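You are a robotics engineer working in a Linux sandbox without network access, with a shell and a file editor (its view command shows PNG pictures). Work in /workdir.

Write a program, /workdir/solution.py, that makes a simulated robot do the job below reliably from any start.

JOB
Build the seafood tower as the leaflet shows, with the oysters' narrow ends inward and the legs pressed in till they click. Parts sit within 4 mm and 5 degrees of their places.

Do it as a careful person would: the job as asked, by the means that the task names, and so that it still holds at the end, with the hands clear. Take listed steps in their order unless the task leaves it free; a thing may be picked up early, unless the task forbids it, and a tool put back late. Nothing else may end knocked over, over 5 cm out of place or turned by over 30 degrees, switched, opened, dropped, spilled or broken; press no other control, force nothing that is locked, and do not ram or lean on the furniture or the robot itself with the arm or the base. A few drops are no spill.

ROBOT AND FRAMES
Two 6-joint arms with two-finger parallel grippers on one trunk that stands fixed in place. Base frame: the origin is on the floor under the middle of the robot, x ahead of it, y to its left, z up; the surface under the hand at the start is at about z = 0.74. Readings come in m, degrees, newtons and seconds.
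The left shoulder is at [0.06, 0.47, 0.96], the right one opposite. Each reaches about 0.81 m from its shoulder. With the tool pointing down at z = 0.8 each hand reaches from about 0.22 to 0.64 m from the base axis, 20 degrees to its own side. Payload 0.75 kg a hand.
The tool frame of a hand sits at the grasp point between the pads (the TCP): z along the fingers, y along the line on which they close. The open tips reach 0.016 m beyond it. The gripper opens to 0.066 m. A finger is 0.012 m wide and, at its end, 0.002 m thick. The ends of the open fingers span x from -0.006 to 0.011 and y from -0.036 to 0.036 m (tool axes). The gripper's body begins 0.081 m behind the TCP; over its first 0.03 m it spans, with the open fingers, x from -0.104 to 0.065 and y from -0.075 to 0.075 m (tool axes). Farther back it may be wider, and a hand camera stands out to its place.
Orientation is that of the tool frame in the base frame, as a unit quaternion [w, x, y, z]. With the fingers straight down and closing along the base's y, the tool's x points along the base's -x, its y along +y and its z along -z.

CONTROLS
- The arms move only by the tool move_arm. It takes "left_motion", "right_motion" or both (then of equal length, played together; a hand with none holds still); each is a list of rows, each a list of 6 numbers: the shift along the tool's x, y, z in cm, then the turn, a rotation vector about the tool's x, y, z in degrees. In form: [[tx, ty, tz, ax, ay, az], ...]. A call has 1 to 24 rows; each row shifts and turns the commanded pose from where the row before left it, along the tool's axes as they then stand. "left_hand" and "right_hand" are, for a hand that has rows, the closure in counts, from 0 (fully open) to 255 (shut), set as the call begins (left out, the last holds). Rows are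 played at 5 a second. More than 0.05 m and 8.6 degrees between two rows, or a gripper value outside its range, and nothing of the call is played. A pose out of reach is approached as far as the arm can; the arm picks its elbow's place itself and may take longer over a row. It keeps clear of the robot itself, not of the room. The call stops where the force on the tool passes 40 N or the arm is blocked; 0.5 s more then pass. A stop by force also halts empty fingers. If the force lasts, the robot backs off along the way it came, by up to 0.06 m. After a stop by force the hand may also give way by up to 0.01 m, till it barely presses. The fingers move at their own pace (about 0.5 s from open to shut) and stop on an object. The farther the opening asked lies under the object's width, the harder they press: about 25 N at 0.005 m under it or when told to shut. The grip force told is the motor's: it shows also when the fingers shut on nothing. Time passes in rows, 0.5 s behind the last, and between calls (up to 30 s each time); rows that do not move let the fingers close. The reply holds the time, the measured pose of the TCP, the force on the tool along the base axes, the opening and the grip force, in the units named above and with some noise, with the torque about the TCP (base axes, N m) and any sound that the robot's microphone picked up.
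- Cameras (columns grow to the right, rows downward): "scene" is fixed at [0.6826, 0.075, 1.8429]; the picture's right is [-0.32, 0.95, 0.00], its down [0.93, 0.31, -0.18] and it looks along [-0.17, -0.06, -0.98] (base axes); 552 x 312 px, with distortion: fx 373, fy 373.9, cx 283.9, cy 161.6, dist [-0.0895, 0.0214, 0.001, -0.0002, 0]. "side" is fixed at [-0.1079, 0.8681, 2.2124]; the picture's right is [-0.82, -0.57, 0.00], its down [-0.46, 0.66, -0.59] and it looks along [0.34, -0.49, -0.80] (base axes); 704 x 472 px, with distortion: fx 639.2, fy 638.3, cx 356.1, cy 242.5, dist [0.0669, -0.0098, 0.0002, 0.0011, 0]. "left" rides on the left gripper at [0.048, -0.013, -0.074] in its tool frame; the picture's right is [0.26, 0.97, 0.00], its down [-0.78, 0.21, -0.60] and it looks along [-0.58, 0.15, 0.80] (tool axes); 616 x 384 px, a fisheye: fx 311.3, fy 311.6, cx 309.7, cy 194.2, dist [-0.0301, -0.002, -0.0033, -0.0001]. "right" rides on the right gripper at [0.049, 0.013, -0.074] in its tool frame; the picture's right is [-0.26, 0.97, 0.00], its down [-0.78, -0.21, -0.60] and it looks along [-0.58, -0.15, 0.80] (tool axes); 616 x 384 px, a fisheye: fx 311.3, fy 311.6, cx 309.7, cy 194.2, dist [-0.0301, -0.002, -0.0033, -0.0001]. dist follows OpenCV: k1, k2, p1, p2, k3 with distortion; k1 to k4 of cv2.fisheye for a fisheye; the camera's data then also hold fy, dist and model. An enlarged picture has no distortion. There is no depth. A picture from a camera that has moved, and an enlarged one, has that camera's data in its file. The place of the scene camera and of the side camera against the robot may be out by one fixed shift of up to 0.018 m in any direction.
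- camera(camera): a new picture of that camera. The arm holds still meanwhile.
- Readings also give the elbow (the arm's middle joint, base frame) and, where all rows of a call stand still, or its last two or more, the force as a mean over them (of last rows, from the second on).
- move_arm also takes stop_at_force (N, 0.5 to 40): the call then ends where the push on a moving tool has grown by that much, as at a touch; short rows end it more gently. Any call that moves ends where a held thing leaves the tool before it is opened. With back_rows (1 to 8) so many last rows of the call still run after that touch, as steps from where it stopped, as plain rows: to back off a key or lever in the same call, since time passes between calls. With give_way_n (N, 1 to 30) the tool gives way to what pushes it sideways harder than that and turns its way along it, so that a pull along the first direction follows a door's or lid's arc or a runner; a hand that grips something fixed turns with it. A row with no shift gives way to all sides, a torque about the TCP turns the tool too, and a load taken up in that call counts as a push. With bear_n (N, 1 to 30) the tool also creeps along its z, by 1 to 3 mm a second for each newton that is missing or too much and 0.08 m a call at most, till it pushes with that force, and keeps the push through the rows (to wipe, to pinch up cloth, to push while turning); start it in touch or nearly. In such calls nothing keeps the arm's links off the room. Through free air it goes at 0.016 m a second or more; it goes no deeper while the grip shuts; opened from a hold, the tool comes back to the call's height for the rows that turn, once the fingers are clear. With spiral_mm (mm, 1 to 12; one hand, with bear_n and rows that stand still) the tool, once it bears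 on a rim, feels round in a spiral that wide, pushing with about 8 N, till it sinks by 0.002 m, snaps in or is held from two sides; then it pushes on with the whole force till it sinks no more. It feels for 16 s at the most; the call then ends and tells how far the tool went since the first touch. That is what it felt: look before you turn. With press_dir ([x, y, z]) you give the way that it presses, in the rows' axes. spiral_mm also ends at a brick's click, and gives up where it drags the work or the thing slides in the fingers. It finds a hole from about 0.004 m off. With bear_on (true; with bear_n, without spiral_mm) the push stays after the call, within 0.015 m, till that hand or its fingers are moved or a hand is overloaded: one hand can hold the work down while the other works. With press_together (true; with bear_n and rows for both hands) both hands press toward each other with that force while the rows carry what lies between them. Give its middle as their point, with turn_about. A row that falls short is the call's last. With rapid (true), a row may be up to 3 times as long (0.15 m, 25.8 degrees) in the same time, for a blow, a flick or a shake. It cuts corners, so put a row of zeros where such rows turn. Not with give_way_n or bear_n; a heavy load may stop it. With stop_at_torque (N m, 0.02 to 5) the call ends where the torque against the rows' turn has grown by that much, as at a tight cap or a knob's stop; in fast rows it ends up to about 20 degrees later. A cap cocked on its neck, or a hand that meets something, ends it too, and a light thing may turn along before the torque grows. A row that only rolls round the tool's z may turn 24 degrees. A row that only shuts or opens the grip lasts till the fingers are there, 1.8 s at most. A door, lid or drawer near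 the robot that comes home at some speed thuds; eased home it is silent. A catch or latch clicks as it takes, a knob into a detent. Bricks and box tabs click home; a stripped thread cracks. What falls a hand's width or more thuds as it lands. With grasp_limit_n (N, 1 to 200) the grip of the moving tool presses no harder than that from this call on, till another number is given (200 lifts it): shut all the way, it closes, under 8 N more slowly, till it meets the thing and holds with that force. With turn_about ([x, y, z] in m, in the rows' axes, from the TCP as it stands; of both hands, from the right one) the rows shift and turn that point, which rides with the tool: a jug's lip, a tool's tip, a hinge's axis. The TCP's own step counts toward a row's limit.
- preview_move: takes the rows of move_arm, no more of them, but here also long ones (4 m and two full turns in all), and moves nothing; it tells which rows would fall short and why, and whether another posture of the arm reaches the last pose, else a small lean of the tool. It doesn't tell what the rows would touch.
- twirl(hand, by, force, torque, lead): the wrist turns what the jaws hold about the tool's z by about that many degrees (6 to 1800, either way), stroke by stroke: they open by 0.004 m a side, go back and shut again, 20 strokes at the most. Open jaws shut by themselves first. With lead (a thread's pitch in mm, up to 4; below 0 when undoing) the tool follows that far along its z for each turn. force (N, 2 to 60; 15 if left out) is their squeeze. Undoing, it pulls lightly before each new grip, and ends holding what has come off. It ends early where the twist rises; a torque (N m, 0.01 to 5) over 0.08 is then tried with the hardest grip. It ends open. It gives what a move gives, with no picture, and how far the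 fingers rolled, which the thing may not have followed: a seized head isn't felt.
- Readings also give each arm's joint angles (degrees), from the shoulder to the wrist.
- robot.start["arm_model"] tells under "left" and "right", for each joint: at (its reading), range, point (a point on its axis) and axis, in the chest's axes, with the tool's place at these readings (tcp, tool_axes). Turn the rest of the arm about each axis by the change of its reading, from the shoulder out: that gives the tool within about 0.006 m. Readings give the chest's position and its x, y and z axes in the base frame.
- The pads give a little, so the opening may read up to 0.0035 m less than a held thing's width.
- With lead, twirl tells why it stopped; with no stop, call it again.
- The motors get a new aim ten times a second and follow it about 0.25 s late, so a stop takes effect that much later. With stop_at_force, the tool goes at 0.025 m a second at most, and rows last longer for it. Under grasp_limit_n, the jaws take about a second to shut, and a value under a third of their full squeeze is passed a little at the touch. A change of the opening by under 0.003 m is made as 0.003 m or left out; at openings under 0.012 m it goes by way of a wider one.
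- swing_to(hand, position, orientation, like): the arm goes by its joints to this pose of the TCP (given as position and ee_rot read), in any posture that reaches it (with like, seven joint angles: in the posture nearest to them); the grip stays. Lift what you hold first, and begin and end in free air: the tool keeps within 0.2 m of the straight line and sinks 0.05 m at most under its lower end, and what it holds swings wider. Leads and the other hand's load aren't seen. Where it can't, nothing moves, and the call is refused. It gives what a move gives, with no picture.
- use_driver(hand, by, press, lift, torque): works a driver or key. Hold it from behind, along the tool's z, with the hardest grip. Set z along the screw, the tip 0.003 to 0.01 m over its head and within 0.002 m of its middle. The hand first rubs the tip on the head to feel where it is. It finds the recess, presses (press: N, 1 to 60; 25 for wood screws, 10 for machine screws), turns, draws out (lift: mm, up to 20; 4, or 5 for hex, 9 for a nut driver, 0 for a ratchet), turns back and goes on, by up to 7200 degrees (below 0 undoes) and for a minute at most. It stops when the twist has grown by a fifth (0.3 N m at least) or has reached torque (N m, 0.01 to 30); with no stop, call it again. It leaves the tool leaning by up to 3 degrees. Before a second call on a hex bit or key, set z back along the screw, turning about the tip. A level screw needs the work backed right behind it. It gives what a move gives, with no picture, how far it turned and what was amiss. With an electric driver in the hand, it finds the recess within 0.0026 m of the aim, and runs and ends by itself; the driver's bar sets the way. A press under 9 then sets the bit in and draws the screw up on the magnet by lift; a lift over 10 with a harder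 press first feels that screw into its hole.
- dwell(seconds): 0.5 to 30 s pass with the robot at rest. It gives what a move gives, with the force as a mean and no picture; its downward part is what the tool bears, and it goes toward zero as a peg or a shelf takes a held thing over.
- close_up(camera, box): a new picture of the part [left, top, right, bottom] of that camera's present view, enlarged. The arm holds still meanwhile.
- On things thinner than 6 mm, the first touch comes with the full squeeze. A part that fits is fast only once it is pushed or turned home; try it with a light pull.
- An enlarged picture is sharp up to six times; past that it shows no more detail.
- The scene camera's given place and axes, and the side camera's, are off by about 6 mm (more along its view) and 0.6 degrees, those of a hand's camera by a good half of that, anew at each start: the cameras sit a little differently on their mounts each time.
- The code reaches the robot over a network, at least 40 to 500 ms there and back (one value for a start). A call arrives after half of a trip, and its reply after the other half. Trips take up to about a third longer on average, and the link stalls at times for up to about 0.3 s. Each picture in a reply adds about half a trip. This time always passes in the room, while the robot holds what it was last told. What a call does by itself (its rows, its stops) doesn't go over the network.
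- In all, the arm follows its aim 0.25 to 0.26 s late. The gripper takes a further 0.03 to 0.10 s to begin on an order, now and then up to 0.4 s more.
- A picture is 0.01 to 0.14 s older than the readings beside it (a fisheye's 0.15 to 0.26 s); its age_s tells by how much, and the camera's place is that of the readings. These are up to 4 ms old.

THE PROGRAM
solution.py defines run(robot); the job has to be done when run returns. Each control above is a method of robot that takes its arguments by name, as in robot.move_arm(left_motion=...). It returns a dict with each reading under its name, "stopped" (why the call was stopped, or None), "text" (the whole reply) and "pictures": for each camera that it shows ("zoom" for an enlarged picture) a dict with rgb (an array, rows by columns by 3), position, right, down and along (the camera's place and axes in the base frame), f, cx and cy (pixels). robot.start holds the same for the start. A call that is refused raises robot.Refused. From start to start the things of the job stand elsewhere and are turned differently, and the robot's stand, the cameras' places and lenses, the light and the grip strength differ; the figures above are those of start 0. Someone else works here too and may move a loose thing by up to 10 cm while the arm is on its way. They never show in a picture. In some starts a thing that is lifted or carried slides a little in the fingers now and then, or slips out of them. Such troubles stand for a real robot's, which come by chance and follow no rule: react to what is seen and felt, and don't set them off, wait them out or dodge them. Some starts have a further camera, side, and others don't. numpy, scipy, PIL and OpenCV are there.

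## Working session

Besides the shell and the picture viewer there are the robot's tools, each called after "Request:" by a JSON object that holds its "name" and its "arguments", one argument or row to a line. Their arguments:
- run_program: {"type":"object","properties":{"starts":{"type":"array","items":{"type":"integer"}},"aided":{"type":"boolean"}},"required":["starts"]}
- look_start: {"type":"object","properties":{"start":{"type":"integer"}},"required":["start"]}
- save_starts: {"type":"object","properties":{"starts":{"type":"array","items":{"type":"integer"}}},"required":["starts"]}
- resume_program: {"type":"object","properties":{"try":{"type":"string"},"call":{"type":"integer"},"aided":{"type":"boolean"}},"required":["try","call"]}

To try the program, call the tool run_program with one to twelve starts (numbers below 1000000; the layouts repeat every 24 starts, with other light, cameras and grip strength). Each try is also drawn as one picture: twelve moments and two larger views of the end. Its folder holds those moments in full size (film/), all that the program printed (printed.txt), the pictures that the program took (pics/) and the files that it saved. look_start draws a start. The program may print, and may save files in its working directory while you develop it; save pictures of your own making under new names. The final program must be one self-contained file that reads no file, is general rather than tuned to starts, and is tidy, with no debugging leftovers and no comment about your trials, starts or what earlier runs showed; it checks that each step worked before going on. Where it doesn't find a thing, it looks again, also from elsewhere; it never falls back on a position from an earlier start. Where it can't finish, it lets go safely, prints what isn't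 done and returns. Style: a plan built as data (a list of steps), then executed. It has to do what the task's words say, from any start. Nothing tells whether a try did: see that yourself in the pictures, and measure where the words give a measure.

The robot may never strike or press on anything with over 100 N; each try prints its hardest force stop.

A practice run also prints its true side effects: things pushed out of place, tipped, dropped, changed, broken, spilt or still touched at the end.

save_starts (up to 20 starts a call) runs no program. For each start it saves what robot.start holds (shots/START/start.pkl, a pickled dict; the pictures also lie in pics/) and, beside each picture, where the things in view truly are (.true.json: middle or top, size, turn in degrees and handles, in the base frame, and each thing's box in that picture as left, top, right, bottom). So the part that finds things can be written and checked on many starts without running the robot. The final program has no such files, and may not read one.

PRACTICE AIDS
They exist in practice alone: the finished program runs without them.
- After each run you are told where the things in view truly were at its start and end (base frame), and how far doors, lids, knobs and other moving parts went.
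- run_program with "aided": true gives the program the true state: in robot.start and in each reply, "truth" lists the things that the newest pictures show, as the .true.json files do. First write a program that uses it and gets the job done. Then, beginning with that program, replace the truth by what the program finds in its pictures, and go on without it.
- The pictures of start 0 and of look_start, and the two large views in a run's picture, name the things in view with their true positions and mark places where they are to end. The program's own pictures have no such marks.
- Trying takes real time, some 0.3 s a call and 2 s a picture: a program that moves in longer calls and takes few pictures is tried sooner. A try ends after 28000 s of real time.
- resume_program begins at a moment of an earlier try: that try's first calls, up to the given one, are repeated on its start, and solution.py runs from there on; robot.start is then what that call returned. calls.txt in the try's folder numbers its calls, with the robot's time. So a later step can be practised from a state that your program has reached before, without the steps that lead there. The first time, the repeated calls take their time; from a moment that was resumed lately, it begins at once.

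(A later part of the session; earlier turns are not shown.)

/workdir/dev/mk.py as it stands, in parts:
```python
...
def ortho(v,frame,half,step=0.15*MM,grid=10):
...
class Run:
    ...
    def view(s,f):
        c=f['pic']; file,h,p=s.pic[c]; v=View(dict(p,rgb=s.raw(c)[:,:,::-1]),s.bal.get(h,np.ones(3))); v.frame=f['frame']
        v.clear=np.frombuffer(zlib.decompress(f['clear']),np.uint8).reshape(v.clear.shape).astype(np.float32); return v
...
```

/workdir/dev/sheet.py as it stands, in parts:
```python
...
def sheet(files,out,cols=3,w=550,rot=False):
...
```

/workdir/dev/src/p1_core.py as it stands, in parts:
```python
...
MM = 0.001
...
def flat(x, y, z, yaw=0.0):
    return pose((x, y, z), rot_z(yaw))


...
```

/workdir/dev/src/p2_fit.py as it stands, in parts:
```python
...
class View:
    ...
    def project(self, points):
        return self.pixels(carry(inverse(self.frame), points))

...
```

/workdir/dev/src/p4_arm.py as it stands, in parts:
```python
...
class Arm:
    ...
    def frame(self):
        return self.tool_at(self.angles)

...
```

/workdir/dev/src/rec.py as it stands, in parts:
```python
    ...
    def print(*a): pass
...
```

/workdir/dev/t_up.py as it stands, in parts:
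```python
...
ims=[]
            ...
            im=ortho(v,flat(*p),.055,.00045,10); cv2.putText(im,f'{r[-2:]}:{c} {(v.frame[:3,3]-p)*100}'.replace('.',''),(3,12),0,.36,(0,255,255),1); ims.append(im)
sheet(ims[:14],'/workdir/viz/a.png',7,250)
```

```bash
cd /workdir/dev; cat src/p7_job.py
```

```text
# ---------------------------------------------------------------- the job

# What is allowed of a shift, a turn and a tilt.
TOLERANCE = np.array([4 * MM, 5 * DEG, 6.5 * DEG])
PIN_FORCES = (8, 15, 21, 26, 30, 33)
# Aims to try in turn for a peg that won't go in: mm toward the camera and across.
DITHER = [(0, 0), (0, 0), (2.5, 0), (-2.5, 0), (0, 2.5), (0, -2.5), (4, 0), (-4, 0)]


class Job(Scene):
    """The skills that the plan's steps call on."""

    def __init__(self, robot, plan):
        parts = [step.kind for step in plan if step.kind]
        super().__init__(robot, {kind: parts.count(kind) for kind in sorted(set(parts), key=lambda kind: -kind.radius)})
        self.plan, self.passed = plan, set()
        self.tries, self.taken = dict.fromkeys(plan, 0), {step: [] for step in plan}

    def undone(self):
        done = self.passed | {thing.step for thing in self.things}
        return [step for step in self.plan if step not in done]

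    def work(self):
        """Takes the first step that is not done, again and again. A check may find earlier ones undone."""
        self.get_ready()
        while self.undone():
            step = self.undone()[0]
            self.tries[step] += 1
            if self.tries[step] > 20:
                raise Trouble(f"gave up on: {step}")
            try:
                getattr(self, step.skill)(step)
            except Trouble as trouble:
                print(f"{step}: {trouble}")
                note("TROUBLE", trouble)  # dev
                self.tries[step] += 7 * isinstance(trouble, Missing)
                self.recover(trouble)
            checkpoint(self, step)  # dev

    def recover(self, trouble):
        """Notes what the hands still hold after a mishap, and looks for what they have lost."""
        self.caution += 8 * MM * isinstance(trouble, Cramped)
        for arm in self.arms:
            thing = self.load_of(arm)
            if thing:
                arm.hear(self.robot.dwell(seconds=1))
                if thing.slipped:
                    thing.put(thing.frame, None)
                    arm.grip(OPENING / 2)
                    self.lose(arm, thing)

    def finish(self):
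        """Puts back what a hand still holds, and takes the hands clear."""
        for arm in sorted(self.arms, key=lambda arm: arm.parked) if self.platter else []:
            thing = self.load_of(arm)
            try:
                if thing:
                    self.set_down(thing, self.bring(thing, self.planner(thing, [thing.taken_from]), final=False)[0])
                self.park(arm)
            except Trouble as trouble:
                print(f"the {arm.hand} hand could not be cleared: {trouble}")

    # ------------------------------------------------------------ taking and putting

    def choose(self, kind):
        """A loose thing of a kind: one that is in a hand, else the nearest."""
        if all(thing.step for thing in self.of_kind(kind)):
            self.survey([kind])
        loose = [thing for thing in self.of_kind(kind) if not thing.step]
        if not loose:
            raise Missing(f"no {kind.name} is to be found")
        return min(loose, key=lambda thing: apart(thing.frame, self.platter.frame) - thing.held)

    def planner(self, thing, goals, tried=()):
        room = self.room(thing)
        return Planner(self.arms, room, thing.kind, goals, self.rests(room, thing), tried)

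    def pick(self, thing, arm, grasp, width):
        kind, opening, expected = thing.kind, min(width + PICK_PLAY, OPENING), thing.frame
        back, view = flat(0, 0, -0.055), None
        if kind is not LEG:
            self.travel(arm, expected @ grasp @ back, opening)
            view = arm.look()
        looked_again = self.recheck(arm, thing, view) is not view
        if apart(thing.frame, expected) > 14 * MM or turn_between(thing.frame, expected) > 8 * DEG:
            raise Trouble(f"the {kind.name} has moved")
        tool = thing.frame @ grasp
        if kind is LEG:
            self.travel(arm, raised(tool, 0.095), opening)
            arm.go(raised(tool, 0.02))
        else:
            if looked_again:
                self.travel(arm, tool @ back)
            arm.settle(tool @ flat(0, 0, -0.024), 3 * MM, 2)
        round_it = self.reach_round(arm, tool, width)
        if round_it:
            arm.clasp(kind.force)
        note("gap", arm.gap / MM)  # dev
        if not (round_it and 0.4 * width < arm.gap < width + 8 * MM):
            arm.grip(opening)
            self.back_off(arm)
            raise Trouble(f"the fingers did not get round the {kind.name}")
        thing.taken_from, thing.gripped = levelled(thing.frame), arm.gap
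        thing.put(thing.frame, arm)
        arm.go(raised(arm.frame, 0.028), step=0.012)
        self.feel(arm.look(), thing)

    def reach_round(self, arm, tool, width):
        """Takes the open fingers down to a grasp, or as far as a rim or the ice lets them, if need be less wide open.
        Tells whether that is far enough."""
        arm.creep(tool @ flat(0, 0, -0.009))
        for narrowed in (False, True):
            arm.settle(tool, 1.8 * MM, 3)
            height = arm.frame[2, 3] - tool[2, 3]
            note("pick", np.linalg.norm((arm.frame - tool)[:3, 3]) / MM, (arm.frame - tool)[:3, 3] / MM, arm.force[2])  # dev
            if arm.force[2] > TOUCH:
                arm.go(raised(tool, height + 1 * MM), trust=0)
            if height < 4 * MM or narrowed or arm.gap < width + 9 * MM:
                return height < 8 * MM and apart(arm.frame, tool) < 5 * MM
            arm.grip(width + 5 * MM)

    def bring(self, thing, planner, final=True):
        """Carries a thing over the best place for it. Gives its pose there, as this hand sees it, and whether
        that is a goal. A thing that doesn't show in the hand is only taken to a resting place."""
        arm, view = thing.carrier, None
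        for _ in range(5):
            target, at_goal = planner.stop_for(arm, thing.local, final)
            hover = raised(target @ inverse(thing.local), 0.02 + thing.kind.depth)
            if thing.kind is LEG:
                hover = shifted(hover, 0.022 * hover[:3, 1] + 0.02 * unit(hover[:3, 0] * [1, 1, 0]))
            hover = arm.within_reach(hover)
            if view and apart(hover, arm.frame) < 0.015 and turn_between(hover, arm.frame) < 10 * DEG:
                base = self.floor_under(target)
                if base and thing.kind is not DISH:
                    target = self.sight(view, base) @ inverse(base.frame) @ target
                return target, at_goal
            self.travel(arm, hover)
            view = arm.look()
            if not self.feel(view, thing):
                arm.go(raised(arm.frame, 0.04))
                view = arm.look()
                final &= self.feel(view, thing)
        raise Trouble(f"the {thing.kind.name} does not stay put in the hand")

    def lower(self, thing, target):
        """Brings a held thing straight down on a pose. Gives how far above it the thing was stopped."""
        arm, depth = thing.carrier, thing.kind.depth
        tool = aim = target @ inverse(thing.local)
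        arm.creep(raised(tool, depth + 11 * MM))
        for _ in range(3):
            miss = arm.settle(raised(aim, depth + (4 * MM if depth else 6 * MM)), 1.5 * MM, 3, (1, 1, 0.3))
            arm.go(raised(aim, depth - (3 * MM if depth else 1 * MM)), trust=0)
            note("place", miss / MM, (arm.frame - tool)[:3, 3] / MM, arm.force[2])  # dev
            miss = (arm.frame - tool)[:3, 3]
            caught = thing.kind is POT and miss[2] > 1.2 * MM
            if depth or (np.hypot(*miss[:2]) < 2 * MM and not caught):
                break
            aim = shifted(aim, -0.5 * np.clip(miss, -3 * MM, 3 * MM) * [1, 1, 0])
        height, stalls = arm.frame[2, 3] - tool[2, 3], 0
        while depth and height > 0.5 * MM and stalls < 2:
            arm.follow([arm.joints(raised(tool, max(height - 5 * MM, -2 * MM)))], trust=0, push=2.5 * stalls + 1)
            stalls = stalls + 1 if arm.frame[2, 3] - tool[2, 3] > height - 1.2 * MM else 0
            height = arm.frame[2, 3] - tool[2, 3]
            note("down", (arm.frame - tool)[:3, 3] / MM, arm.force[2])  # dev
        if depth:
            arm.follow([arm.joints(raised(tool, height - 0.5 * MM))], trust=0)
        return height

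    def let_go(self, thing, frame):
        arm = thing.carrier
        thing.put(frame, self.floor_under(frame))
        for other in self.things:
            other.located = False
        arm.grip(OPENING if thing.kind.depth else arm.gap + RELEASE_PLAY + 2 * MM)

    def back_off(self, arm):
        arm.go(arm.frame @ flat(0, 0, -0.03), arm.frame @ flat(0, 0, -0.055))

    def set_down(self, thing, target):
        arm = thing.carrier
        self.lower(thing, target)
        self.let_go(thing, flat(*thing.frame[:2, 3], target[2, 3], yaw_of(thing.frame)))
        self.back_off(arm)

    def fetch(self, step):
        """Takes a thing for a step one hop on its way. Gives it, with its pose at the goal once it hangs over that."""
        thing, base = self.choose(step.kind), self.of_kind(step.base)[0]
        goals = [base.frame @ step.place @ flat(0, 0, 0, turn) for turn in step.kind.turns]
        planner = self.planner(thing, goals, self.taken[step])
        if not thing.held:
            arm, grasp, width = planner.grasp_at(thing.frame)
            self.taken[step].append((arm, grasp))
            self.pick(thing, arm, grasp, width)
        target, at_goal = self.bring(thing, planner)
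        if not at_goal:
            self.set_down(thing, target)
            return thing, None
        if thing.kind.depth:
            toward, across = np.array(DITHER[(self.tries[step] - 1) % len(DITHER)]) * MM
            target = shifted(target, toward * unit(thing.carrier.frame[:3, 0] * [1, 1, 0]) + across * thing.carrier.frame[:3, 1])
        return thing, target

    def misplacement(self, frame, step):
        """How far a pose on the step's base is off its place, as a part of what is allowed."""
        error = inverse(step.place) @ frame
        turn = abs(wrap(yaw_of(error), step.kind.period)) if step.kind.period else 0
        note("result", step.kind.name[:2], error[:3, 3] / MM, turn_of(error[:3, :3]) / DEG)  # dev
        return max([np.linalg.norm(error[:2, 3]), turn, tilt_of(error)] / TOLERANCE)

    def in_place(self, thing, step):
        """Whether a thing lies well within what is allowed. Later tries may come out looser."""
        return (thing.carrier is self.of_kind(step.base)[0]
                and self.misplacement(thing.local, step) < min(0.63 + 0.035 * self.tries[step], 0.92))

    def verify(self, thing, step, arm=None):
        """Counts a step as done if a view from near by shows its thing in place: the view of the hand
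        that has just let go of it, or a new one."""
        base, thing.step = self.of_kind(step.base)[0], None
        view = self.recheck(arm or self.nearest_arm(thing.frame), thing, arm and arm.look())
        thing.put(base.frame @ inverse(self.sight(view, base)) @ thing.frame, base)
        if self.in_place(thing, step):
            thing.step = step

    # ------------------------------------------------------------ the steps

    def lay(self, step):
        """Lays a thing on its bed."""
        thing = self.choose(step.kind)
        if self.in_place(thing, step):
            self.verify(thing, step)
            return
        thing, target = self.fetch(step)
        if target is not None:
            arm = thing.carrier
            self.set_down(thing, target)
            self.verify(thing, step, arm)

    def plug(self, step):
        """Stands a leg in its socket and presses it in till it clicks."""
        leg, seat = self.choose(LEG), self.platter.frame @ step.place
        if leg.held or apart(leg.frame, seat) > 8 * MM:
            leg, seat = self.fetch(step)
            if seat is None:
                return
            self.insert(leg, levelled(seat))
        firm_presses = 0
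        for _ in range(4):
            if not any("snap" in arm.sounds or "click" in arm.sounds for arm in self.arms) and firm_presses < 2:
                firm_presses += self.press(leg)
            else:
                leg.put(self.platter.frame @ step.place, self.platter)
                leg.step = step
                return
        raise Trouble("the leg did not click")

    def insert(self, leg, seat):
        arm = leg.carrier
        for each in self.arms:
            each.sounds = ""
        height = self.lower(leg, seat)
        if not -3 * MM < height < 11 * MM or apart(leg.frame, seat) > 7 * MM:
            arm.go(raised(arm.frame, 0.035 - height), step=0.012)
            raise Trouble("the leg did not go into its socket")
        self.let_go(leg, raised(seat, 2 * MM))

    def press(self, leg):
        """The leg would slide through a grip on its rod, so the fingers take its pin and bear on its shoulder.
        Tells whether it bore the full force."""
        def on_shoulder(frame, rotation):
            return pose(carry(frame, LEG_SHOULDER) - rotation @ [(3 - 7 * rotation[2, 0]) * MM, 0, 16 * MM], rotation)

        grasps, strain, _ = grasps_of(LEG)
        tools, room = np.array([on_shoulder(leg.frame, grasp[:3, :3]) for grasp in grasps]), self.room(leg)
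        costs = np.array([awkwardness(arm, room, tools, OPENING / 2) + strain / 2 + 3 * turn_between(tools, arm.frame)
                          + 20 * arm.parked for arm in self.arms])
        if np.isinf(costs.min()):
            raise Trouble("the leg's top is out of reach")
        hand, choice = divmod(costs.argmin(), len(tools))
        arm, rotation = self.arms[hand], tools[choice, :3, :3]
        note("presser", arm.hand, round(np.arcsin(rotation[2, 0]) / DEG), costs.min())  # dev
        self.travel(arm, raised(tools[choice], 25 * MM), OPENING / 2)
        view = arm.look()
        upright_leg = self.sight(view, self.platter) @ leg.local
        fit = self.measure(view, leg, WOBBLY, guess=upright_leg)
        top = on_shoulder(fit.frame if fit.good(0.3, 15) else upright_leg, rotation)
        arm.creep(raised(top, 10 * MM))
        arm.settle(raised(top, 3 * MM), 1.5 * MM, 3)
        arm.clasp()
        if arm.gap < 4 * MM and not fit.good(0.3, 15):
            self.lose(arm, leg)
            raise Trouble("the leg does not stand in its socket")
        tool, force = on_shoulder(upright_leg, rotation), 0
        note("pin", arm.gap / MM, (arm.frame - tool)[:3, 3] / MM)  # dev
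        if 4 * MM < arm.gap < 10 * MM:
            for force in PIN_FORCES:
                height = arm.frame[2, 3] - tool[2, 3]
                arm.follow([arm.joints(raised(tool, height - 1 * MM))], trust=0, push=force)
                note("press", force, (arm.frame - tool)[:3, 3] / MM, arm.force[2])  # dev
                if arm.sounds or height < -9 * MM or arm.force[2] > 33:
                    break
            force = arm.force[2]
            arm.follow([arm.joints(raised(tool, arm.frame[2, 3] - tool[2, 3]))], trust=0)
            note("off", (arm.frame - tool)[:3, 3] / MM, arm.force[2])  # dev
        arm.grip(OPENING / 2)
        return force > 28

    def mount(self, step):
        """Sets the dish's eyes over the legs' pins."""
        if not self.choose(DISH).held:
            self.locate(self.nearest_arm(self.choose(DISH).frame), self.platter)
        dish, target = self.fetch(step)
        if target is None:
            return
        arm = dish.carrier
        self.lower(dish, target)
        if not (self.feel(arm.look(), dish) and self.seated(dish.frame, target)):
            arm.go(raised(arm.frame, 0.025), step=0.012)
            raise Trouble("the dish did not come down over the pins")
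        self.let_go(dish, dish.frame)
        self.back_off(arm)
        view = self.recheck(arm, dish, arm.look())
        if self.seated(self.measure(view, dish, LYING).frame, target):
            dish.put(levelled(dish.frame), self.platter)
            dish.step = step

    def seated(self, frame, target):
        heights = carry(inverse(target) @ frame, oval(0, 0, 0, 103, count=3))[:, 2]
        note("seated", heights / MM, (inverse(target) @ frame)[:3, 3] / MM)  # dev
        return np.ptp(heights) < 6 * MM and heights.mean() < 6 * MM

    def check(self, step):
        """Looks whether all that lies on a base is still in place: from above, then from near by if in doubt."""
        base = self.of_kind(step.base)[0]
        doubtful = [thing for thing in self.things if thing.step and thing.step.skill == "lay" and thing.carrier is base]
        arm = next((arm for arm in self.arms if not arm.parked), self.nearest_arm(base.frame))
        for spin in (0, 90 * SIDE[arm.hand]):
            if doubtful:
                view = self.locate(arm, base, spin)
                for thing in list(doubtful):
                    fit = self.measure(view, thing, LYING)
                    if fit.shown > 0.7 and fit.good(0.55) and self.misplacement(inverse(base.frame) @ fit.frame, thing.step) < 0.75:
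                        doubtful.remove(thing)
        for thing in doubtful:
            self.tries[thing.step] += 3
            self.verify(thing, thing.step)
        if all(thing.step for thing in doubtful):
            self.passed.add(step)


# ---------------------------------------------------------------- the plan

class Step:
    """A skill, used on the platter or the dish: to put a part at a place (mm, degrees) on it, or to check it."""

    def __init__(self, skill, base, kind=None, at=(0, 0, 0), turn=0):
        self.skill, self.base, self.kind, self.turn = skill, base, kind, turn
        self.place = flat(0, 0, 0, turn * DEG) @ pose(np.array(at) * MM)

    def __str__(self):
        what = f"{self.kind.name} at {self.turn} degrees" if self.kind else "the parts"
        return f"{self.skill} {what} on the {self.base.name}"


PLAN = [
    Step("lay", PLATTER, POT, (0, 0, 20)),
    *[Step("lay", PLATTER, OYSTER, (95, 0, 20), turn) for turn in (330, 270, 30, 210, 90, 150)],
    Step("check", PLATTER),
    *[Step("lay", PLATTER, LEMON, (112, 0, 20), turn) for turn in (60, 300, 180)],
    Step("check", PLATTER),
    *[Step("plug", PLATTER, LEG, (103, 0, 18), turn) for turn in (0, 120, 240)],
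    Step("check", PLATTER),
    Step("mount", PLATTER, DISH, (0, 0, 131)),
    *[Step("lay", DISH, PRAWN, (53.2, 1.5, 10.5), turn) for turn in (0, 240, 120)],
    Step("check", DISH),
    *[Step("lay", DISH, MUSSEL, (51, 0, 10.5), turn) for turn in (300, 60, 180)],
    Step("check", DISH),
]


def run(robot):
    job = Job(robot, PLAN)
    try:
        job.work()
    except (Trouble, robot.Refused) as trouble:
        print(f"stopping: {trouble}")
    job.finish()
    for step in job.undone():
        print(f"not done: {step}")
```

```bash
cd /workdir/dev; cat src/rec.py src/x_tip.py src/x_all.py; cat mk.py ed.py; ls; ls ../runs | tail -30
```

```text
import pickle, traceback, time, base64, zlib
np.set_printoptions(suppress=True, precision=2, linewidth=200)
LOG = []
NOTES = []
def fmt(a):
    return ' '.join(f'{x:.2f}' if isinstance(x, (float, np.floating)) else str(x) for x in a)
def note(*a):
    NOTES.append(f'{CUR.calls if CUR else 0} {fmt(a)}')
def note_fit(view, hidden, kind, guess, slack, reach, fit, score=None):
    if CUR is None: return
    LOG.append(('fit', dict(n=getattr(view, 'number', None), frame=view.frame, hidden=hidden, kind=kind.name, guess=guess, slack=slack, reach=reach, out=fit.frame, share=fit.share, matched=fit.matched, score=score, clear=zlib.compress(view.clear.astype(np.uint8).tobytes(), 1)), None))
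    if slack is not FOUND: note('  fit', kind.name, f'{fit.share:.2f}', fit.matched, (inverse(guess) @ fit.frame)[:3, 3] / MM, turn_of((inverse(guess) @ fit.frame)[:3, :3]) / DEG)
CUR = None
import builtins
if __name__ != 'mk':
    def print(*a): pass
class Rec:
    def __init__(s, r):
        global CUR
        CUR = s; s.r = r; s.start = r.start; s.calls = 0; s.pictures = 0; s.Refused = r.Refused
        LOG.append(('start', {}, s.strip(r.start)))
    def strip(s, o):
        o = dict(o); o['pictures'] = {c: {k: v for k, v in p.items() if k != 'rgb'} for c, p in o.get('pictures', {}).items()}; return o
    def __getattr__(s, n):
        f = getattr(s.r, n)
        def g(**k):
            s.calls += 1; s.pictures += n in ("camera", "close_up")
            o = f(**k); LOG.append((n, k, s.strip(o)))
            extra = [l for l in o['text'].split('\n') if not (l.startswith(('t:', 'left_', 'right_', 'chest', 'taken', 'truth', 'stops so far')) or 'joints allow' in l)]
            if extra and n != 'preview_move': note('  >>', ' | '.join(extra)[:300])
            return o
        return g
def dump(job, name):
    kinds = {id(k): n for n, k in globals().items() if isinstance(k, Kind)}
    idx = lambda c: None if c is None else ('arm', job.arms.index(c)) if c in job.arms else ('thing', job.things.index(c))
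    st = dict(arms=[{k: v for k, v in a.__dict__.items() if k != 'robot'} for a in job.arms], bare=zlib.compress(np.packbits(job.bare).tobytes()), passed=[PLAN.index(s) for s in job.passed],
              things=[(kinds[id(t.kind)], t.local, idx(t.carrier), None if t.step is None else PLAN.index(t.step), t.taken_from, t.gripped) for t in job.things], call=job.robot.calls)
    LOG.append(('state', name, copy.deepcopy(st))); note('STATE', name)
def checkpoint(job, step):
    if CUR is not None: dump(job, CUR.calls)
def restore(robot, st, plan=None):
    init = Arm.__init__; Arm.__init__ = lambda s, r, h: setattr(s, 'sounds', '')
    job = Job(robot, plan or PLAN); job.surveyed = True; Arm.__init__ = init
    for a, d in zip(job.arms, st['arms']):
        a.__dict__.update(d); a.robot = robot
        if 'command' not in d or 'lag' in d: a.command = a.angles - d['lag']
    bare = st['bare'] if not isinstance(st['bare'], bytes) else np.frombuffer(zlib.decompress(st['bare']), np.uint8)
    job.bare = np.unpackbits(bare)[:MAP_SHAPE[0] * MAP_SHAPE[1]].reshape(MAP_SHAPE).astype(bool)
    job.things = [Thing(globals()[t[0]], t[1]) for t in st['things']]; job.passed = {PLAN[i] for i in st.get('passed', [])}
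    for t, (k, l, c, s, *more) in zip(job.things, st['things']):
        t.carrier = None if c is None else job.arms[c[1]] if c[0] == 'arm' else job.things[c[1]]
        t.step = None if s is None else PLAN[s]
        if more: t.taken_from, t.gripped = more
    job.platter = job.things[0]; job.get_ready = lambda: None
    robot.calls = st['call']; LOG.append(('resume', st['call'], None))
    return job
def main(robot):
    job = restore(robot, STATE) if 'STATE' in globals() else Job(robot, PLAN)
    ready = job.get_ready
    def get_ready():
        ready()
        for t in job.things: note('thing', t.kind.name, t.frame[:3, 3] * 1000, yaw_of(t.frame) / DEG)
        dump(job, 'ready'); setup(job)
    job.get_ready = get_ready
    try: job.work()
    except (Trouble, robot.Refused) as trouble: builtins.print(f"stopping: {trouble}")
    job.finish()
    if job.undone(): builtins.print('not done:', len(job.undone()), job.undone()[0])
    o = robot.dwell(seconds=1); o = robot.r.camera(camera='scene')
    if 'truth' in o: LOG.append(('state', 'truth', {'truth': o['truth']})); note('EVAL', evaluate(o['truth'])); builtins.print(sum('TROUBLE' in n for n in NOTES), 'troubles', NOTES[-1])
def setup(job): pass
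def run(robot):
    robot = Rec(robot); t0 = time.time(); c0 = time.process_time()
    try: main(robot)
    except Exception: builtins.print(traceback.format_exc()[-900:])
    finally:
        note('END real', time.time() - t0, 'cpu', time.process_time() - c0)
        pickle.dump(LOG, open('log.pkl', 'wb')); open('notes.txt', 'w').write('\n'.join(NOTES) + '\n')
def evaluate(T):
    """worst misplacement per kind from a truth list"""
    T = T['things'] if isinstance(T, dict) else T
    fr = lambda t, d=0: flat(*t['centre'][:2], t['foot_top_z'][0], (t['yaw'] + d) * DEG)
    P = [fr(t, 90) for t in T if 'platter' in t['name']][0]; D = [fr(t, 90) @ flat(-.0105, 0, 0) for t in T if 'small ice' in t['name']]
    out = []
    for name, kind in (('sauce pot', POT), ('oyster', OYSTER), ('lemon half', LEMON), ('small ice dish', DISH), ('prawn', PRAWN), ('mussel', MUSSEL)):
        es = []
        for t in T:
            if t['name'] == name:
                F = D[0] if kind is DISH else fr(t); best = None
                for s in PLAN:
                    if s.kind is kind:
                        e = inverse((P if s.base is PLATTER else D[0]) @ s.place) @ F
                        r = (np.linalg.norm(e[:2, 3]) / MM, wrap(yaw_of(e), kind.period) / DEG if kind.period else 0, e[2, 3] / MM, t['tilt'])
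                        best = r if best is None or r < best else best
                es.append(best)
        if es: es = np.array(es); out.append(f'{name[:2]}{len(es)} {es[:, 0].max():.1f}mm {np.abs(es[:, 1]).max():.0f}deg z{np.abs(es[:, 2]).max():.0f} t{es[:, 3].max():.0f}')
    return ' | '.join(out)
def main(robot):
    job = restore(robot, STATE)
    truth = lambda: robot.r.camera(camera='scene')['truth']
    T = truth(); T = T['things'] if isinstance(T, dict) else T
    todo = []
    for kind, n in ((PRAWN, 2), (MUSSEL, 2), (OYSTER, 3), (LEMON, 2)):
        kind.up = -UP
        todo += [t for t in job.of_kind(kind) if any(x['name'] == kind.name and np.hypot(*(t.frame[:2, 3] - x['centre'][:2])) < .02 for x in T)][:n]
    for thing in todo:
        try:
            planner = job.planner(thing, [thing.frame])
            arm, grasp, width, release = planner.righting(thing.frame)
            job.pick(thing, arm, grasp, width)
            job.travel(arm, raised(release, 0.02)); arm.settle(release, 3 * MM, 2)
            note('release', (arm.frame - release)[:3, 3] / MM, arm.force)
            arm.look(); arm.grip(OPENING); thing.put(flat(*release[:2, 3], TRAY), None)
            arm.go(raised(arm.frame, 0.04))
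            o = robot.dwell(seconds=1); point = thing.frame[:3, 3]
            for d, s, l in ((0.27, 0, 0), (0.16, 0, 0), (0.16, 90, 0), (0.15, -90, 15)):
                v = job.look_at(arm, point, d, s, l); LOG.append(('fit', dict(n=0, frame=v.frame, hidden=[], kind=thing.kind.name, guess=thing.frame, slack=FOUND, reach=0, out=thing.frame, share=0, matched=0, clear=zlib.compress(v.clear.astype(np.uint8).tobytes(), 1)), None))
            T = truth(); T = T['things'] if isinstance(T, dict) else T
            t = min((x for x in T if x['name'] == thing.kind.name), key=lambda x: np.hypot(*(point[:2] - x['centre'][:2])))
            builtins.print(robot.calls, [n for n in NOTES if 'plan' in n][-1], '->', t['centre'], t['yaw'], t['tilt'], arm.sounds); arm.sounds = ''
            thing.put(flat(*t['centre'][:2], TRAY, t['yaw'] * DEG), None); dump(job, robot.calls)
        except Trouble as e:
            builtins.print(thing.kind.name, e); job.recover(e)

"""helpers for model building"""
import sys; sys.path.insert(0,'/workdir/dev')
import pickle, numpy as np
exec(''.join(open(f'/workdir/dev/src/{f}.py').read() for f in ('p1_core','p2_fit','p3_models','p4_arm','p5_room','p6_job','p7_job','rec')))
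np.set_printoptions(suppress=True, precision=2, linewidth=170)
from sheet import sheet
def rd(o,h):
    w,x,y,z=o[h+'_ee_rot']; return pose(o[h+'_position'],Rotation.from_quat([x,y,z,w]).as_matrix())
def mount(h):
    s=SIDE[h]; R=np.array([[0.2572*s,0.9664,0],[-0.7755,0.2064*s,-0.5967],[-0.5767,0.1535*s,0.8024]]).T
    u,_,vt=np.linalg.svd(R); return pose([0.0485,-0.0130*s,-0.0737],u@vt)
def truecam(h,frame,x):
    T=frame@inverse(mount(h)); T=shifted(forward(h,joints_for(h,T)+x[:6]),x[6:9]); return T@pose(x[9:12])@mount(h),T
def calib(s,h):
    rows=[r for r in pickle.load(open('/workdir/dev/cal0.pkl','rb'))[s] if r['h']==h]
    def f(x):
        o=[]
        for r in rows:
            C,_=truecam(h,pose(r['pc'],r['Rcam']),x); D=inverse(pose(r['pt'],r['Rt']))@C
            o.append(np.r_[(carry(D,[0,0,.14])-[0,0,.14])*1000,turn_of(D[:3,:3])/DEG*3])
        return np.r_[np.ravel(o),x[:6]*10,x[6:]*30]
    return least_squares(f,np.zeros(12)).x
def draw(view,outline,frame,reach=1.5*MM,k=1):
    im=cv2.resize(np.clip(view.image,0,255).astype(np.uint8)[:,:,::-1],None,fx=k,fy=k,interpolation=cv2.INTER_CUBIC).copy(); eye=(inverse(frame)@view.frame)[:3,3]
    for pc in outline:
        for u in view.project(carry(frame,pc.seen_from(eye)[0])): cv2.circle(im,tuple(np.clip(np.round(((u+.5)*k-.5)*8),-1e5,1e5).astype(int)),10,(255,0,255),-1,cv2.LINE_AA,3)
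    for u in find_edges(view,outline,frame,reach)[1]: cv2.circle(im,tuple(np.round(((u+.5)*k-.5)*8).astype(int)),6,(0,255,0),-1,cv2.LINE_AA,3)
    return im
def objviews(name):
    L=pickle.load(open('/workdir/runs/009_start9/log.pkl','rb')); out=[]; X={}
    for i,(n,k,o) in enumerate(L):
        if n=='obj' and o[0]==name:
            h=o[1]; X.setdefault(h,None); X[h]=calib(9,h) if X[h] is None else X[h]
            v=View(L[i-1][2]['pictures']['zoom'],np.array([1.02,.99,1.0])); v.frame,v.tool=truecam(h,v.frame,X[h]); out.append(v)
    return out
def refine(views,frames,make,p0,sig,reaches=(3,2,1.2,1,.8,.6),vs=(.4,.4,.4,.1,.1,.1),extra=None):
    """fit model parameters p (mm) and small per-view pose changes"""
    p=np.array(p0,float); n=len(p); d=np.zeros((len(views),6)); sig=np.broadcast_to(sig,n); sc=np.array([MM]*3+[DEG]*3)
    F=lambda i,d:frames[i]@pose(d[i,:3]*MM,spin(d[i,3:]*DEG))
    for reach in reaches:
        obs=[]
        for i,v in enumerate(views):
            eye=(inverse(F(i,d))@v.frame)[:3,3]
            for j,pc in enumerate(make(p)):
                full=pc.points if not isinstance(pc,Tube) else pc.seen_from(eye)[0]
                if not len(pc.seen_from(eye)[0]): continue
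                P,uv,nn,s,_=find_edges(v,[pc],F(i,d),reach*MM)
                if len(P): obs.append((i,j,eye,np.linalg.norm(P[:,None]-full[None],axis=2).argmin(1),uv,nn,s,len(full)))
        def f(x):
            m=make(x[:n]); dd=x[n:].reshape(-1,6); o=[]
            for i,j,eye,idx,uv,nn,s,cnt in obs:
                full=m[j].points if not isinstance(m[j],Tube) else m[j].seen_from(eye)[0]
                if len(full)!=cnt: o.append(np.zeros(len(idx))); continue
                r=((views[i].project(carry(F(i,dd),full[idx]))-uv)*nn).sum(1)/s/MM/(reach*.25)
                o.append(np.sign(r)*np.sqrt(np.log1p(r*r)))
            return np.concatenate(o+[(x[:n]-p0)/sig,(dd/vs).ravel()]+([extra(x[:n])] if extra else []))
        r=least_squares(f,np.r_[p,d.ravel()],max_nfev=5,diff_step=None); p=r.x[:n]; d=r.x[n:].reshape(-1,6)
    print('points',sum(len(o[3]) for o in obs),'rms',np.sqrt(np.mean(r.fun**2))*reach*.25)
    return p,[F(i,d) for i in range(len(views))]
def ortho(v,frame,half,step=0.15*MM,grid=10):
    line=np.arange(-int(half/step),int(half/step)+1)*step
    x,y=np.meshgrid(line,-line)
    im=sample(np.ascontiguousarray(np.clip(v.image,0,255).astype(np.uint8)[:,:,::-1]),v.project(carry(frame,np.stack([x,y,0*x],-1)))).copy()
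    n=int(half/step)
    if grid:
      for g in range(-int(half/MM/grid),int(half/MM/grid)+1):
        for h in range(-int(half/MM/grid),int(half/MM/grid)+1):
            cv2.circle(im,(n+round(g*grid*MM/step),n-round(h*grid*MM/step)),3 if g==h==0 else 1,(255,0,0),-1)
    return im
def star(radii,z,a=1,b=1,x=0,y=0):
    t=np.arange(len(radii))*2*np.pi/len(radii)
    d=unit(np.c_[a*np.cos(t),b*np.sin(t)])
    return np.c_[x+radii*d[:,0],y+radii*d[:,1],z+0*t]*MM
import glob
KIND={k.name:k for k in (PLATTER,DISH,LEG,POT,LEMON,OYSTER,MUSSEL,PRAWN)}
class Run:
    def __init__(s,name):
        s.dir=(glob.glob(f'/workdir/runs/{name}')+glob.glob(f'/workdir/runs/{name}*'))[0]; s.log=pickle.load(open(s.dir+'/log.pkl','rb'))
        files=sorted(glob.glob(s.dir+'/pics/*.png'),key=lambda f:int(f.split('/')[-1].split('_')[0])); n=sum(n in('camera','close_up') for n,k,o in s.log)
        files=[f for f in files if not f.endswith('_scene.png') or f==files[0]]; files=files[len(files)-n:]; s.pic={}; s.fits=[]; s.calls={}; c=0
        st=[o for n,k,o in s.log if n=='state' and 'arms' in o]; s.bal={a['hand']:a['balance'] for a in st[0]['arms']} if st else {h:np.ones(3) for h in HANDS}
        for n,k,o in s.log:
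            if n=='resume': c=k
            elif n=='fit': k['call']=c; k['pic']=max(s.pic); s.fits.append(k)
            elif n not in('state','start'):
                c+=1; s.calls[c]=(n,k,o)
                if n in('camera','close_up'): s.pic[c]=(files[len(s.pic)],k['camera'],list(o['pictures'].values())[0])
    def raw(s,c): return cv2.imread(s.pic[c][0])
    def view(s,f):
        c=f['pic']; file,h,p=s.pic[c]; v=View(dict(p,rgb=s.raw(c)[:,:,::-1]),s.bal.get(h,np.ones(3))); v.frame=f['frame']
        v.clear=np.frombuffer(zlib.decompress(f['clear']),np.uint8).reshape(v.clear.shape).astype(np.float32); return v
    def refit(s,f): return Fit([s.view(f).without(f['hidden'])],KIND[f['kind']].outline,f['guess'],f['slack'],f['reach'])
    def show(s,f,k=2,crop=None,frame=None):
        v=s.view(f).without(f['hidden']); F=f['out'] if frame is None else frame; im=draw(v,KIND[f['kind']].outline,F,k=k)
        m=cv2.resize(v.clear,None,fx=k,fy=k,interpolation=cv2.INTER_NEAREST).astype(np.uint8); cs,_=cv2.findContours(m,cv2.RETR_LIST,cv2.CHAIN_APPROX_SIMPLE); cv2.drawContours(im,cs,-1,(0,0,255),1)
        if crop:
            u=(v.project(carry(F,KIND[f['kind']].face[0].points).mean(0))*k).astype(int); im=np.pad(im,((crop,crop),(crop,crop),(0,0))); u=np.clip(u,0,[616*k,384*k]); im=im[u[1]:u[1]+2*crop,u[0]:u[0]+2*crop].copy()
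        cv2.putText(im,f"{f['pic']} {f['kind'][:5]} {f['share']:.2f} {f['matched']}",(4,14),0,.5,(0,255,255),1); return im
class Fake: calls=0
def job_at(R,name):
    st=[o for n,k,o in R.log if n=='state' and str(k)==str(name)][0]
    return restore(Fake(),copy.deepcopy(st))
def path_of(R,c,arm):
    """true poses commanded in call c, as shifts from the pose before"""
    n,k,o=R.calls[c]; h=arm.hand; prev=R.calls[max(i for i in R.calls if i<c and R.calls[i][0]=='move_arm')][2]; T=rd(prev,h); out=[]
    for r in k[h+'_motion']: T=T@pose(np.array(r[:3])/100,spin(np.array(r[3:])*DEG)); out.append(arm.tool_at(joints_for(h,T)))
    return out
def sub(f,a,b,n=1):
    s=open('/workdir/dev/src/'+f).read(); assert s.count(a)>=1,(f,a); open('/workdir/dev/src/'+f,'w').write(s.replace(a,b) if n==0 else s.replace(a,b,n))
def between(f,a,b,new):
    s=open('/workdir/dev/src/'+f).read(); i=s.index(a); j=s.index(b,i+1) if b else len(s); open('/workdir/dev/src/'+f,'w').write(s[:i]+new+s[j:])
build.sh
cal0.pkl
calfit.py
cl.py
e.py
ed.py
kin.py
lib.py
m_band.py
m_band2.py
m_dish.py
m_finger.py
m_grip.py
m_leaf.py
m_leg.py
m_look.py
m_oyster.py
m_plat.py
m_small.py
m_step.py
m_stiff.py
mk.py
nv.py
oyster.pkl
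pick.py
plot.py
pnp0.py
sag.py
seq.py
sheet.py
slips.py
src
st1.py
st2.py
st3.py
st4.py
st5.py
t1.py
t2.py
t3.py
t9.py
t_a.py
t_cand.py
t_lem.py
t_mus.py
t_plan.py
t_plan2.py
t_r.py
t_spot.py
t_start.py
t_up.py
tr.py
tri.py
truths.py
v_bare.py
vis0.py
x_base.py
x_kin.py
023_start1
024_start26
024_start35
024_start37
024_start47
025_start51
025_start52
025_start53
025_start54
025_start55
025_start56
025_start58
025_start60
025_start62
025_start63
025_start64
025_start65
026_start52
026_start53
026_start54
026_start56
026_start57
026_start62
026_start64
026_start66
026_start67
026_start68
026_start69
026_start70
027_start57
```

```bash
cd /workdir/dev; cat sheet.py; cat t_up.py; cat ../runs/027_start57/printed.txt | head -40; cat > t_u2.py <<'E'
from mk import *
R=Run('027_start57'); ims=[]
for f in R.fits:
    if f['reach']==0:
        print(f['pic'],f['kind'],f['guess'][:3,3])
        v=R.view(f); F=f['guess'].copy(); F[2,3]=0.75
        im=ortho(v,F,0.06,0.4*MM,grid=0); cv2.putText(im,f"{f['pic']}",(4,14),0,.5,(0,255,255),1); ims.append(im)
W=8
rows=[np.hstack(ims[i:i+W]+[ims[0]*0]*(W-len(ims[i:i+W]))) for i in range(0,len(ims),W)]
im=np.vstack(rows); cv2.imwrite('/workdir/viz/a.png',cv2.resize(im,None,fx=.7,fy=.7,interpolation=cv2.INTER_AREA))
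E
OMP_NUM_THREADS=1 python t_u2.py
```

```text
import sys,cv2,numpy as np
def sheet(files,out,cols=3,w=550,rot=False):
    ims=[]
    for f in files:
        im=cv2.imread(f) if isinstance(f,str) else f
        if rot: im=im[::-1,::-1].copy()
        im=cv2.resize(im,(w,int(im.shape[0]*w/im.shape[1])),interpolation=cv2.INTER_AREA)
        if isinstance(f,str): cv2.putText(im,f.split('/')[-1][:-4],(4,16),0,.5,(0,255,255),1)
        ims.append(im)
    h=max(i.shape[0] for i in ims)
    ims=[np.pad(i,((0,h-i.shape[0]),(0,0),(0,0))) for i in ims]
    while len(ims)%cols: ims.append(np.zeros_like(ims[0]))
    cv2.imwrite(out,np.vstack([np.hstack(ims[i:i+cols]) for i in range(0,len(ims),cols)]))
if __name__=='__main__':
    sheet(sys.argv[4:],sys.argv[1],int(sys.argv[2]),int(sys.argv[3]))
from mk import *
ims=[]
def views(r,lo,hi):
    R=Run(r); out={}
    for f in R.fits:
        if lo<=f['pic']<=hi and f['pic'] not in out: out[f['pic']]=R.view(f)
    return out
for r,lo,hi,p in (('025_start55',676,690,(.451,.269,.756)),('025_start55',760,830,(.451,.269,.756)),('026_start57',552,620,(.535,.365,.756))):
    for c,v in views(r,lo,hi).items():
        u=v.project(np.array(p)); d=np.linalg.norm(v.frame[:3,3]-p)
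        if 20<u[0]<596 and 20<u[1]<364 and v.clear[int(u[1]),int(u[0])]>0 and d<.36:
            im=ortho(v,flat(*p),.055,.00045,10); cv2.putText(im,f'{r[-2:]}:{c} {(v.frame[:3,3]-p)*100}'.replace('.',''),(3,12),0,.36,(0,255,255),1); ims.append(im)
sheet(ims[:14],'/workdir/viz/a.png',7,250)
80 52 plan right prawn left 38 75.00 tilt 67.50 [562.39  55.08 791.01] 19.69 95.96 -> [0.549, 0.075, 0.746] 121.0 172 
107 80 plan right prawn left 45 75.00 tilt 60.00 [446.35 346.57 794.35] 27.00 85.22 -> [0.438, 0.363, 0.751] 68.0 172 
136 107 plan right mussel left 32 95.00 tilt 52.50 [628.08 310.76 824.42] 25.42 107.01 -> [0.6, 0.317, 0.749] 13.0 180 
165 136 plan right mussel left 40 80.00 tilt 60.00 [523.1  370.83 803.39] 33.15 91.62 -> [0.6, 0.317, 0.749] 13.0 180 
192 165 plan right oyster left 42 75.00 tilt 62.50 [662.27 201.73 791.39] 24.44 66.97 -> [0.645, 0.223, 0.751] 151.0 180 
220 192 plan right oyster left 45 75.00 tilt 60.00 [384.26 250.78 794.17] 27.00 63.03 -> [0.378, 0.259, 0.755] 31.0 180 
oyster the left arm would meet the robot's body
lemon half there is no way to turn the lemon half
275 246 plan right lemon half right -45 -65.00 tilt 70.00 [ 288.92 -354.7   814.98] 27.00 139.79 -> [0.26, -0.376, 0.76] 25.0 40 
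72 prawn [0.56 0.06 0.74]
74 prawn [0.56 0.06 0.74]
77 prawn [0.56 0.06 0.74]
80 prawn [0.56 0.06 0.74]
100 prawn [0.45 0.35 0.74]
102 prawn [0.45 0.35 0.74]
104 prawn [0.45 0.35 0.74]
107 prawn [0.45 0.35 0.74]
129 mussel [0.63 0.31 0.74]
131 mussel [0.63 0.31 0.74]
133 mussel [0.63 0.31 0.74]
136 mussel [0.63 0.31 0.74]
158 mussel [0.52 0.37 0.74]
160 mussel [0.52 0.37 0.74]
162 mussel [0.52 0.37 0.74]
165 mussel [0.52 0.37 0.74]
184 oyster [0.66 0.2  0.74]
186 oyster [0.66 0.2  0.74]
189 oyster [0.66 0.2  0.74]
192 oyster [0.66 0.2  0.74]
213 oyster [0.38 0.25 0.74]
215 oyster [0.38 0.25 0.74]
217 oyster [0.38 0.25 0.74]
220 oyster [0.38 0.25 0.74]
241 oyster [0.3  0.23 0.74]
243 oyster [0.3  0.23 0.74]
245 oyster [0.3  0.23 0.74]
266 lemon half [ 0.29 -0.35  0.74]
268 lemon half [ 0.29 -0.35  0.74]
271 lemon half [ 0.29 -0.35  0.74]
275 lemon half [ 0.29 -0.35  0.74]
```

View /workdir/viz/a.png

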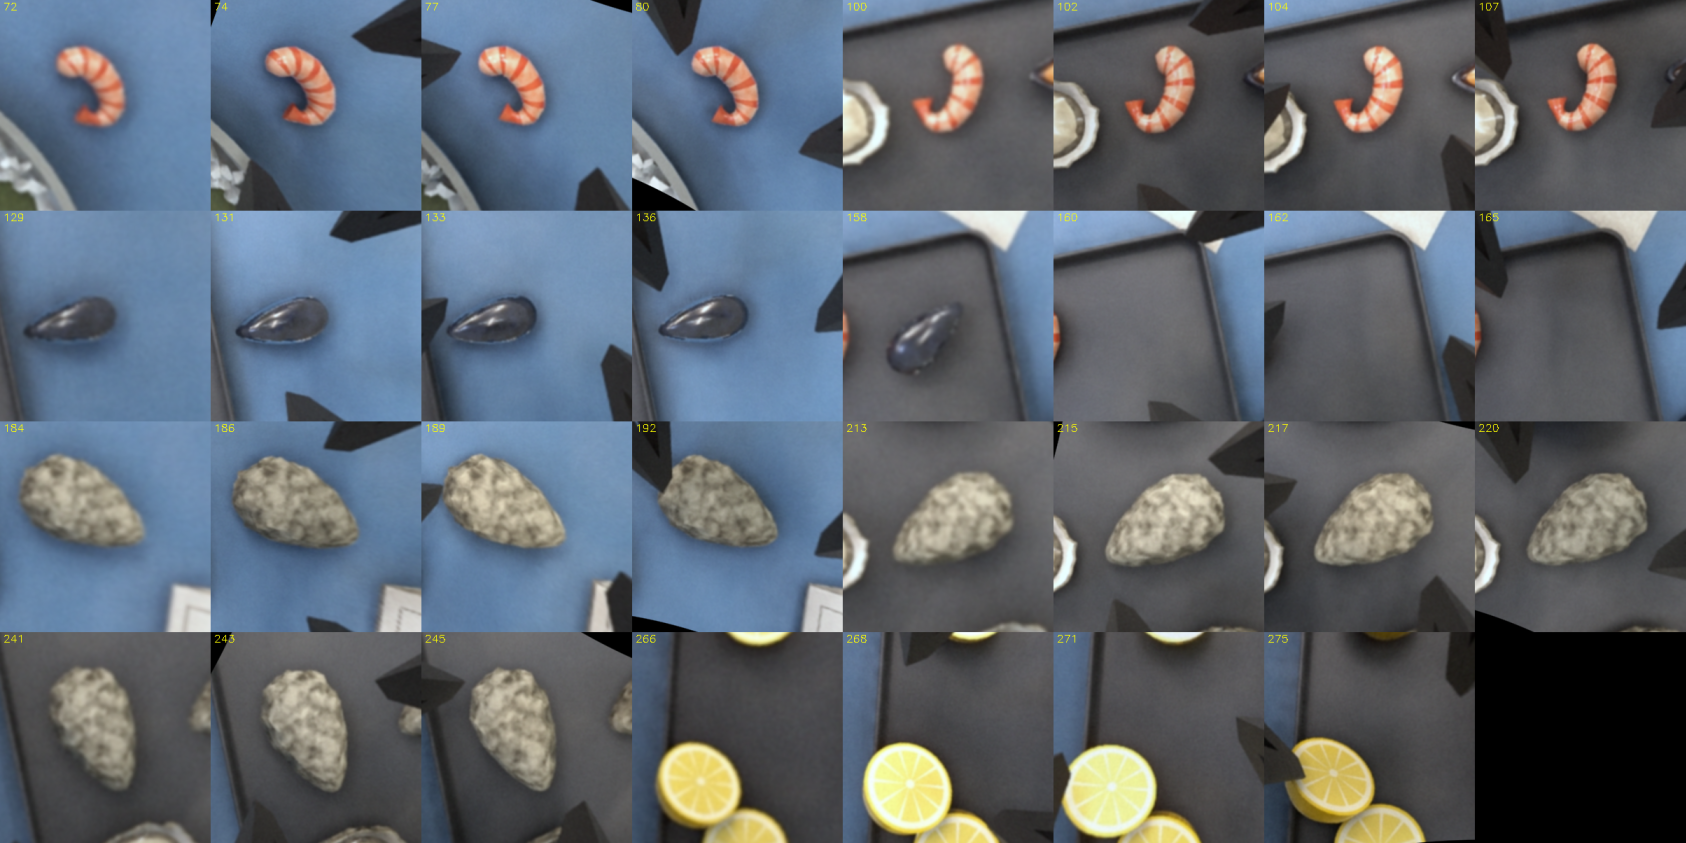

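```bash
cd /workdir/dev; cat > t_u3.py <<'E'
from mk import *
def views(r,lo,hi):
    R=Run(r); out={}
    for f in R.fits:
        if lo<=f['pic']<=hi and f['pic'] not in out: out[f['pic']]=R.view(f)
    return out
ims=[]
for r,lo,hi,p in (('025_start55',676,830,(.451,.269,.756)),('026_start57',552,720,(.535,.365,.756)),('027_start57',158,158,(.52,.37,.75)),('027_start57',131,131,(.628,.31,.75))):
    n=0
    for c,v in views(r,lo,hi).items():
        u=v.project(np.array(p)); d=np.linalg.norm(v.frame[:3,3]-p)
        if 20<u[0]<596 and 20<u[1]<364 and v.clear[int(u[1]),int(u[0])]>0 and d<.33 and n<6:
            n+=1
            h=.045 if r!='026_start57' else .1
            im=ortho(v,flat(*p),h,h/150,10 if h<.05 else 20); im=np.clip(im*1.8,0,255).astype(np.uint8); cv2.putText(im,f'{r[-2:]}:{c} {(v.frame[:3,3]-p)*100}'.replace('.',''),(3,12),0,.4,(0,255,255),1); ims.append(im)
sheet(ims[:15],'/workdir/viz/a.png',5,300)
R=Run('026_start57'); print([o for n,k,o in R.log if n=='state' and k=='truth'][0])
E
OMP_NUM_THREADS=1 python t_u3.py | tr '}' '\n' | grep -i mussel | cut -c1-300
```

```text
, {'name': 'mussel', 'centre': [0.423, -0.006, 0.892], 'size': [0.055, 0.027, 0.018], 'yaw': 59.0, 'tilt': 0, 'foot_top_z': [0.883, 0.901]
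, {'name': 'mussel', 'centre': [0.423, -0.095, 0.892], 'size': [0.055, 0.027, 0.018], 'yaw': -61.0, 'tilt': 0, 'foot_top_z': [0.883, 0.901]
```

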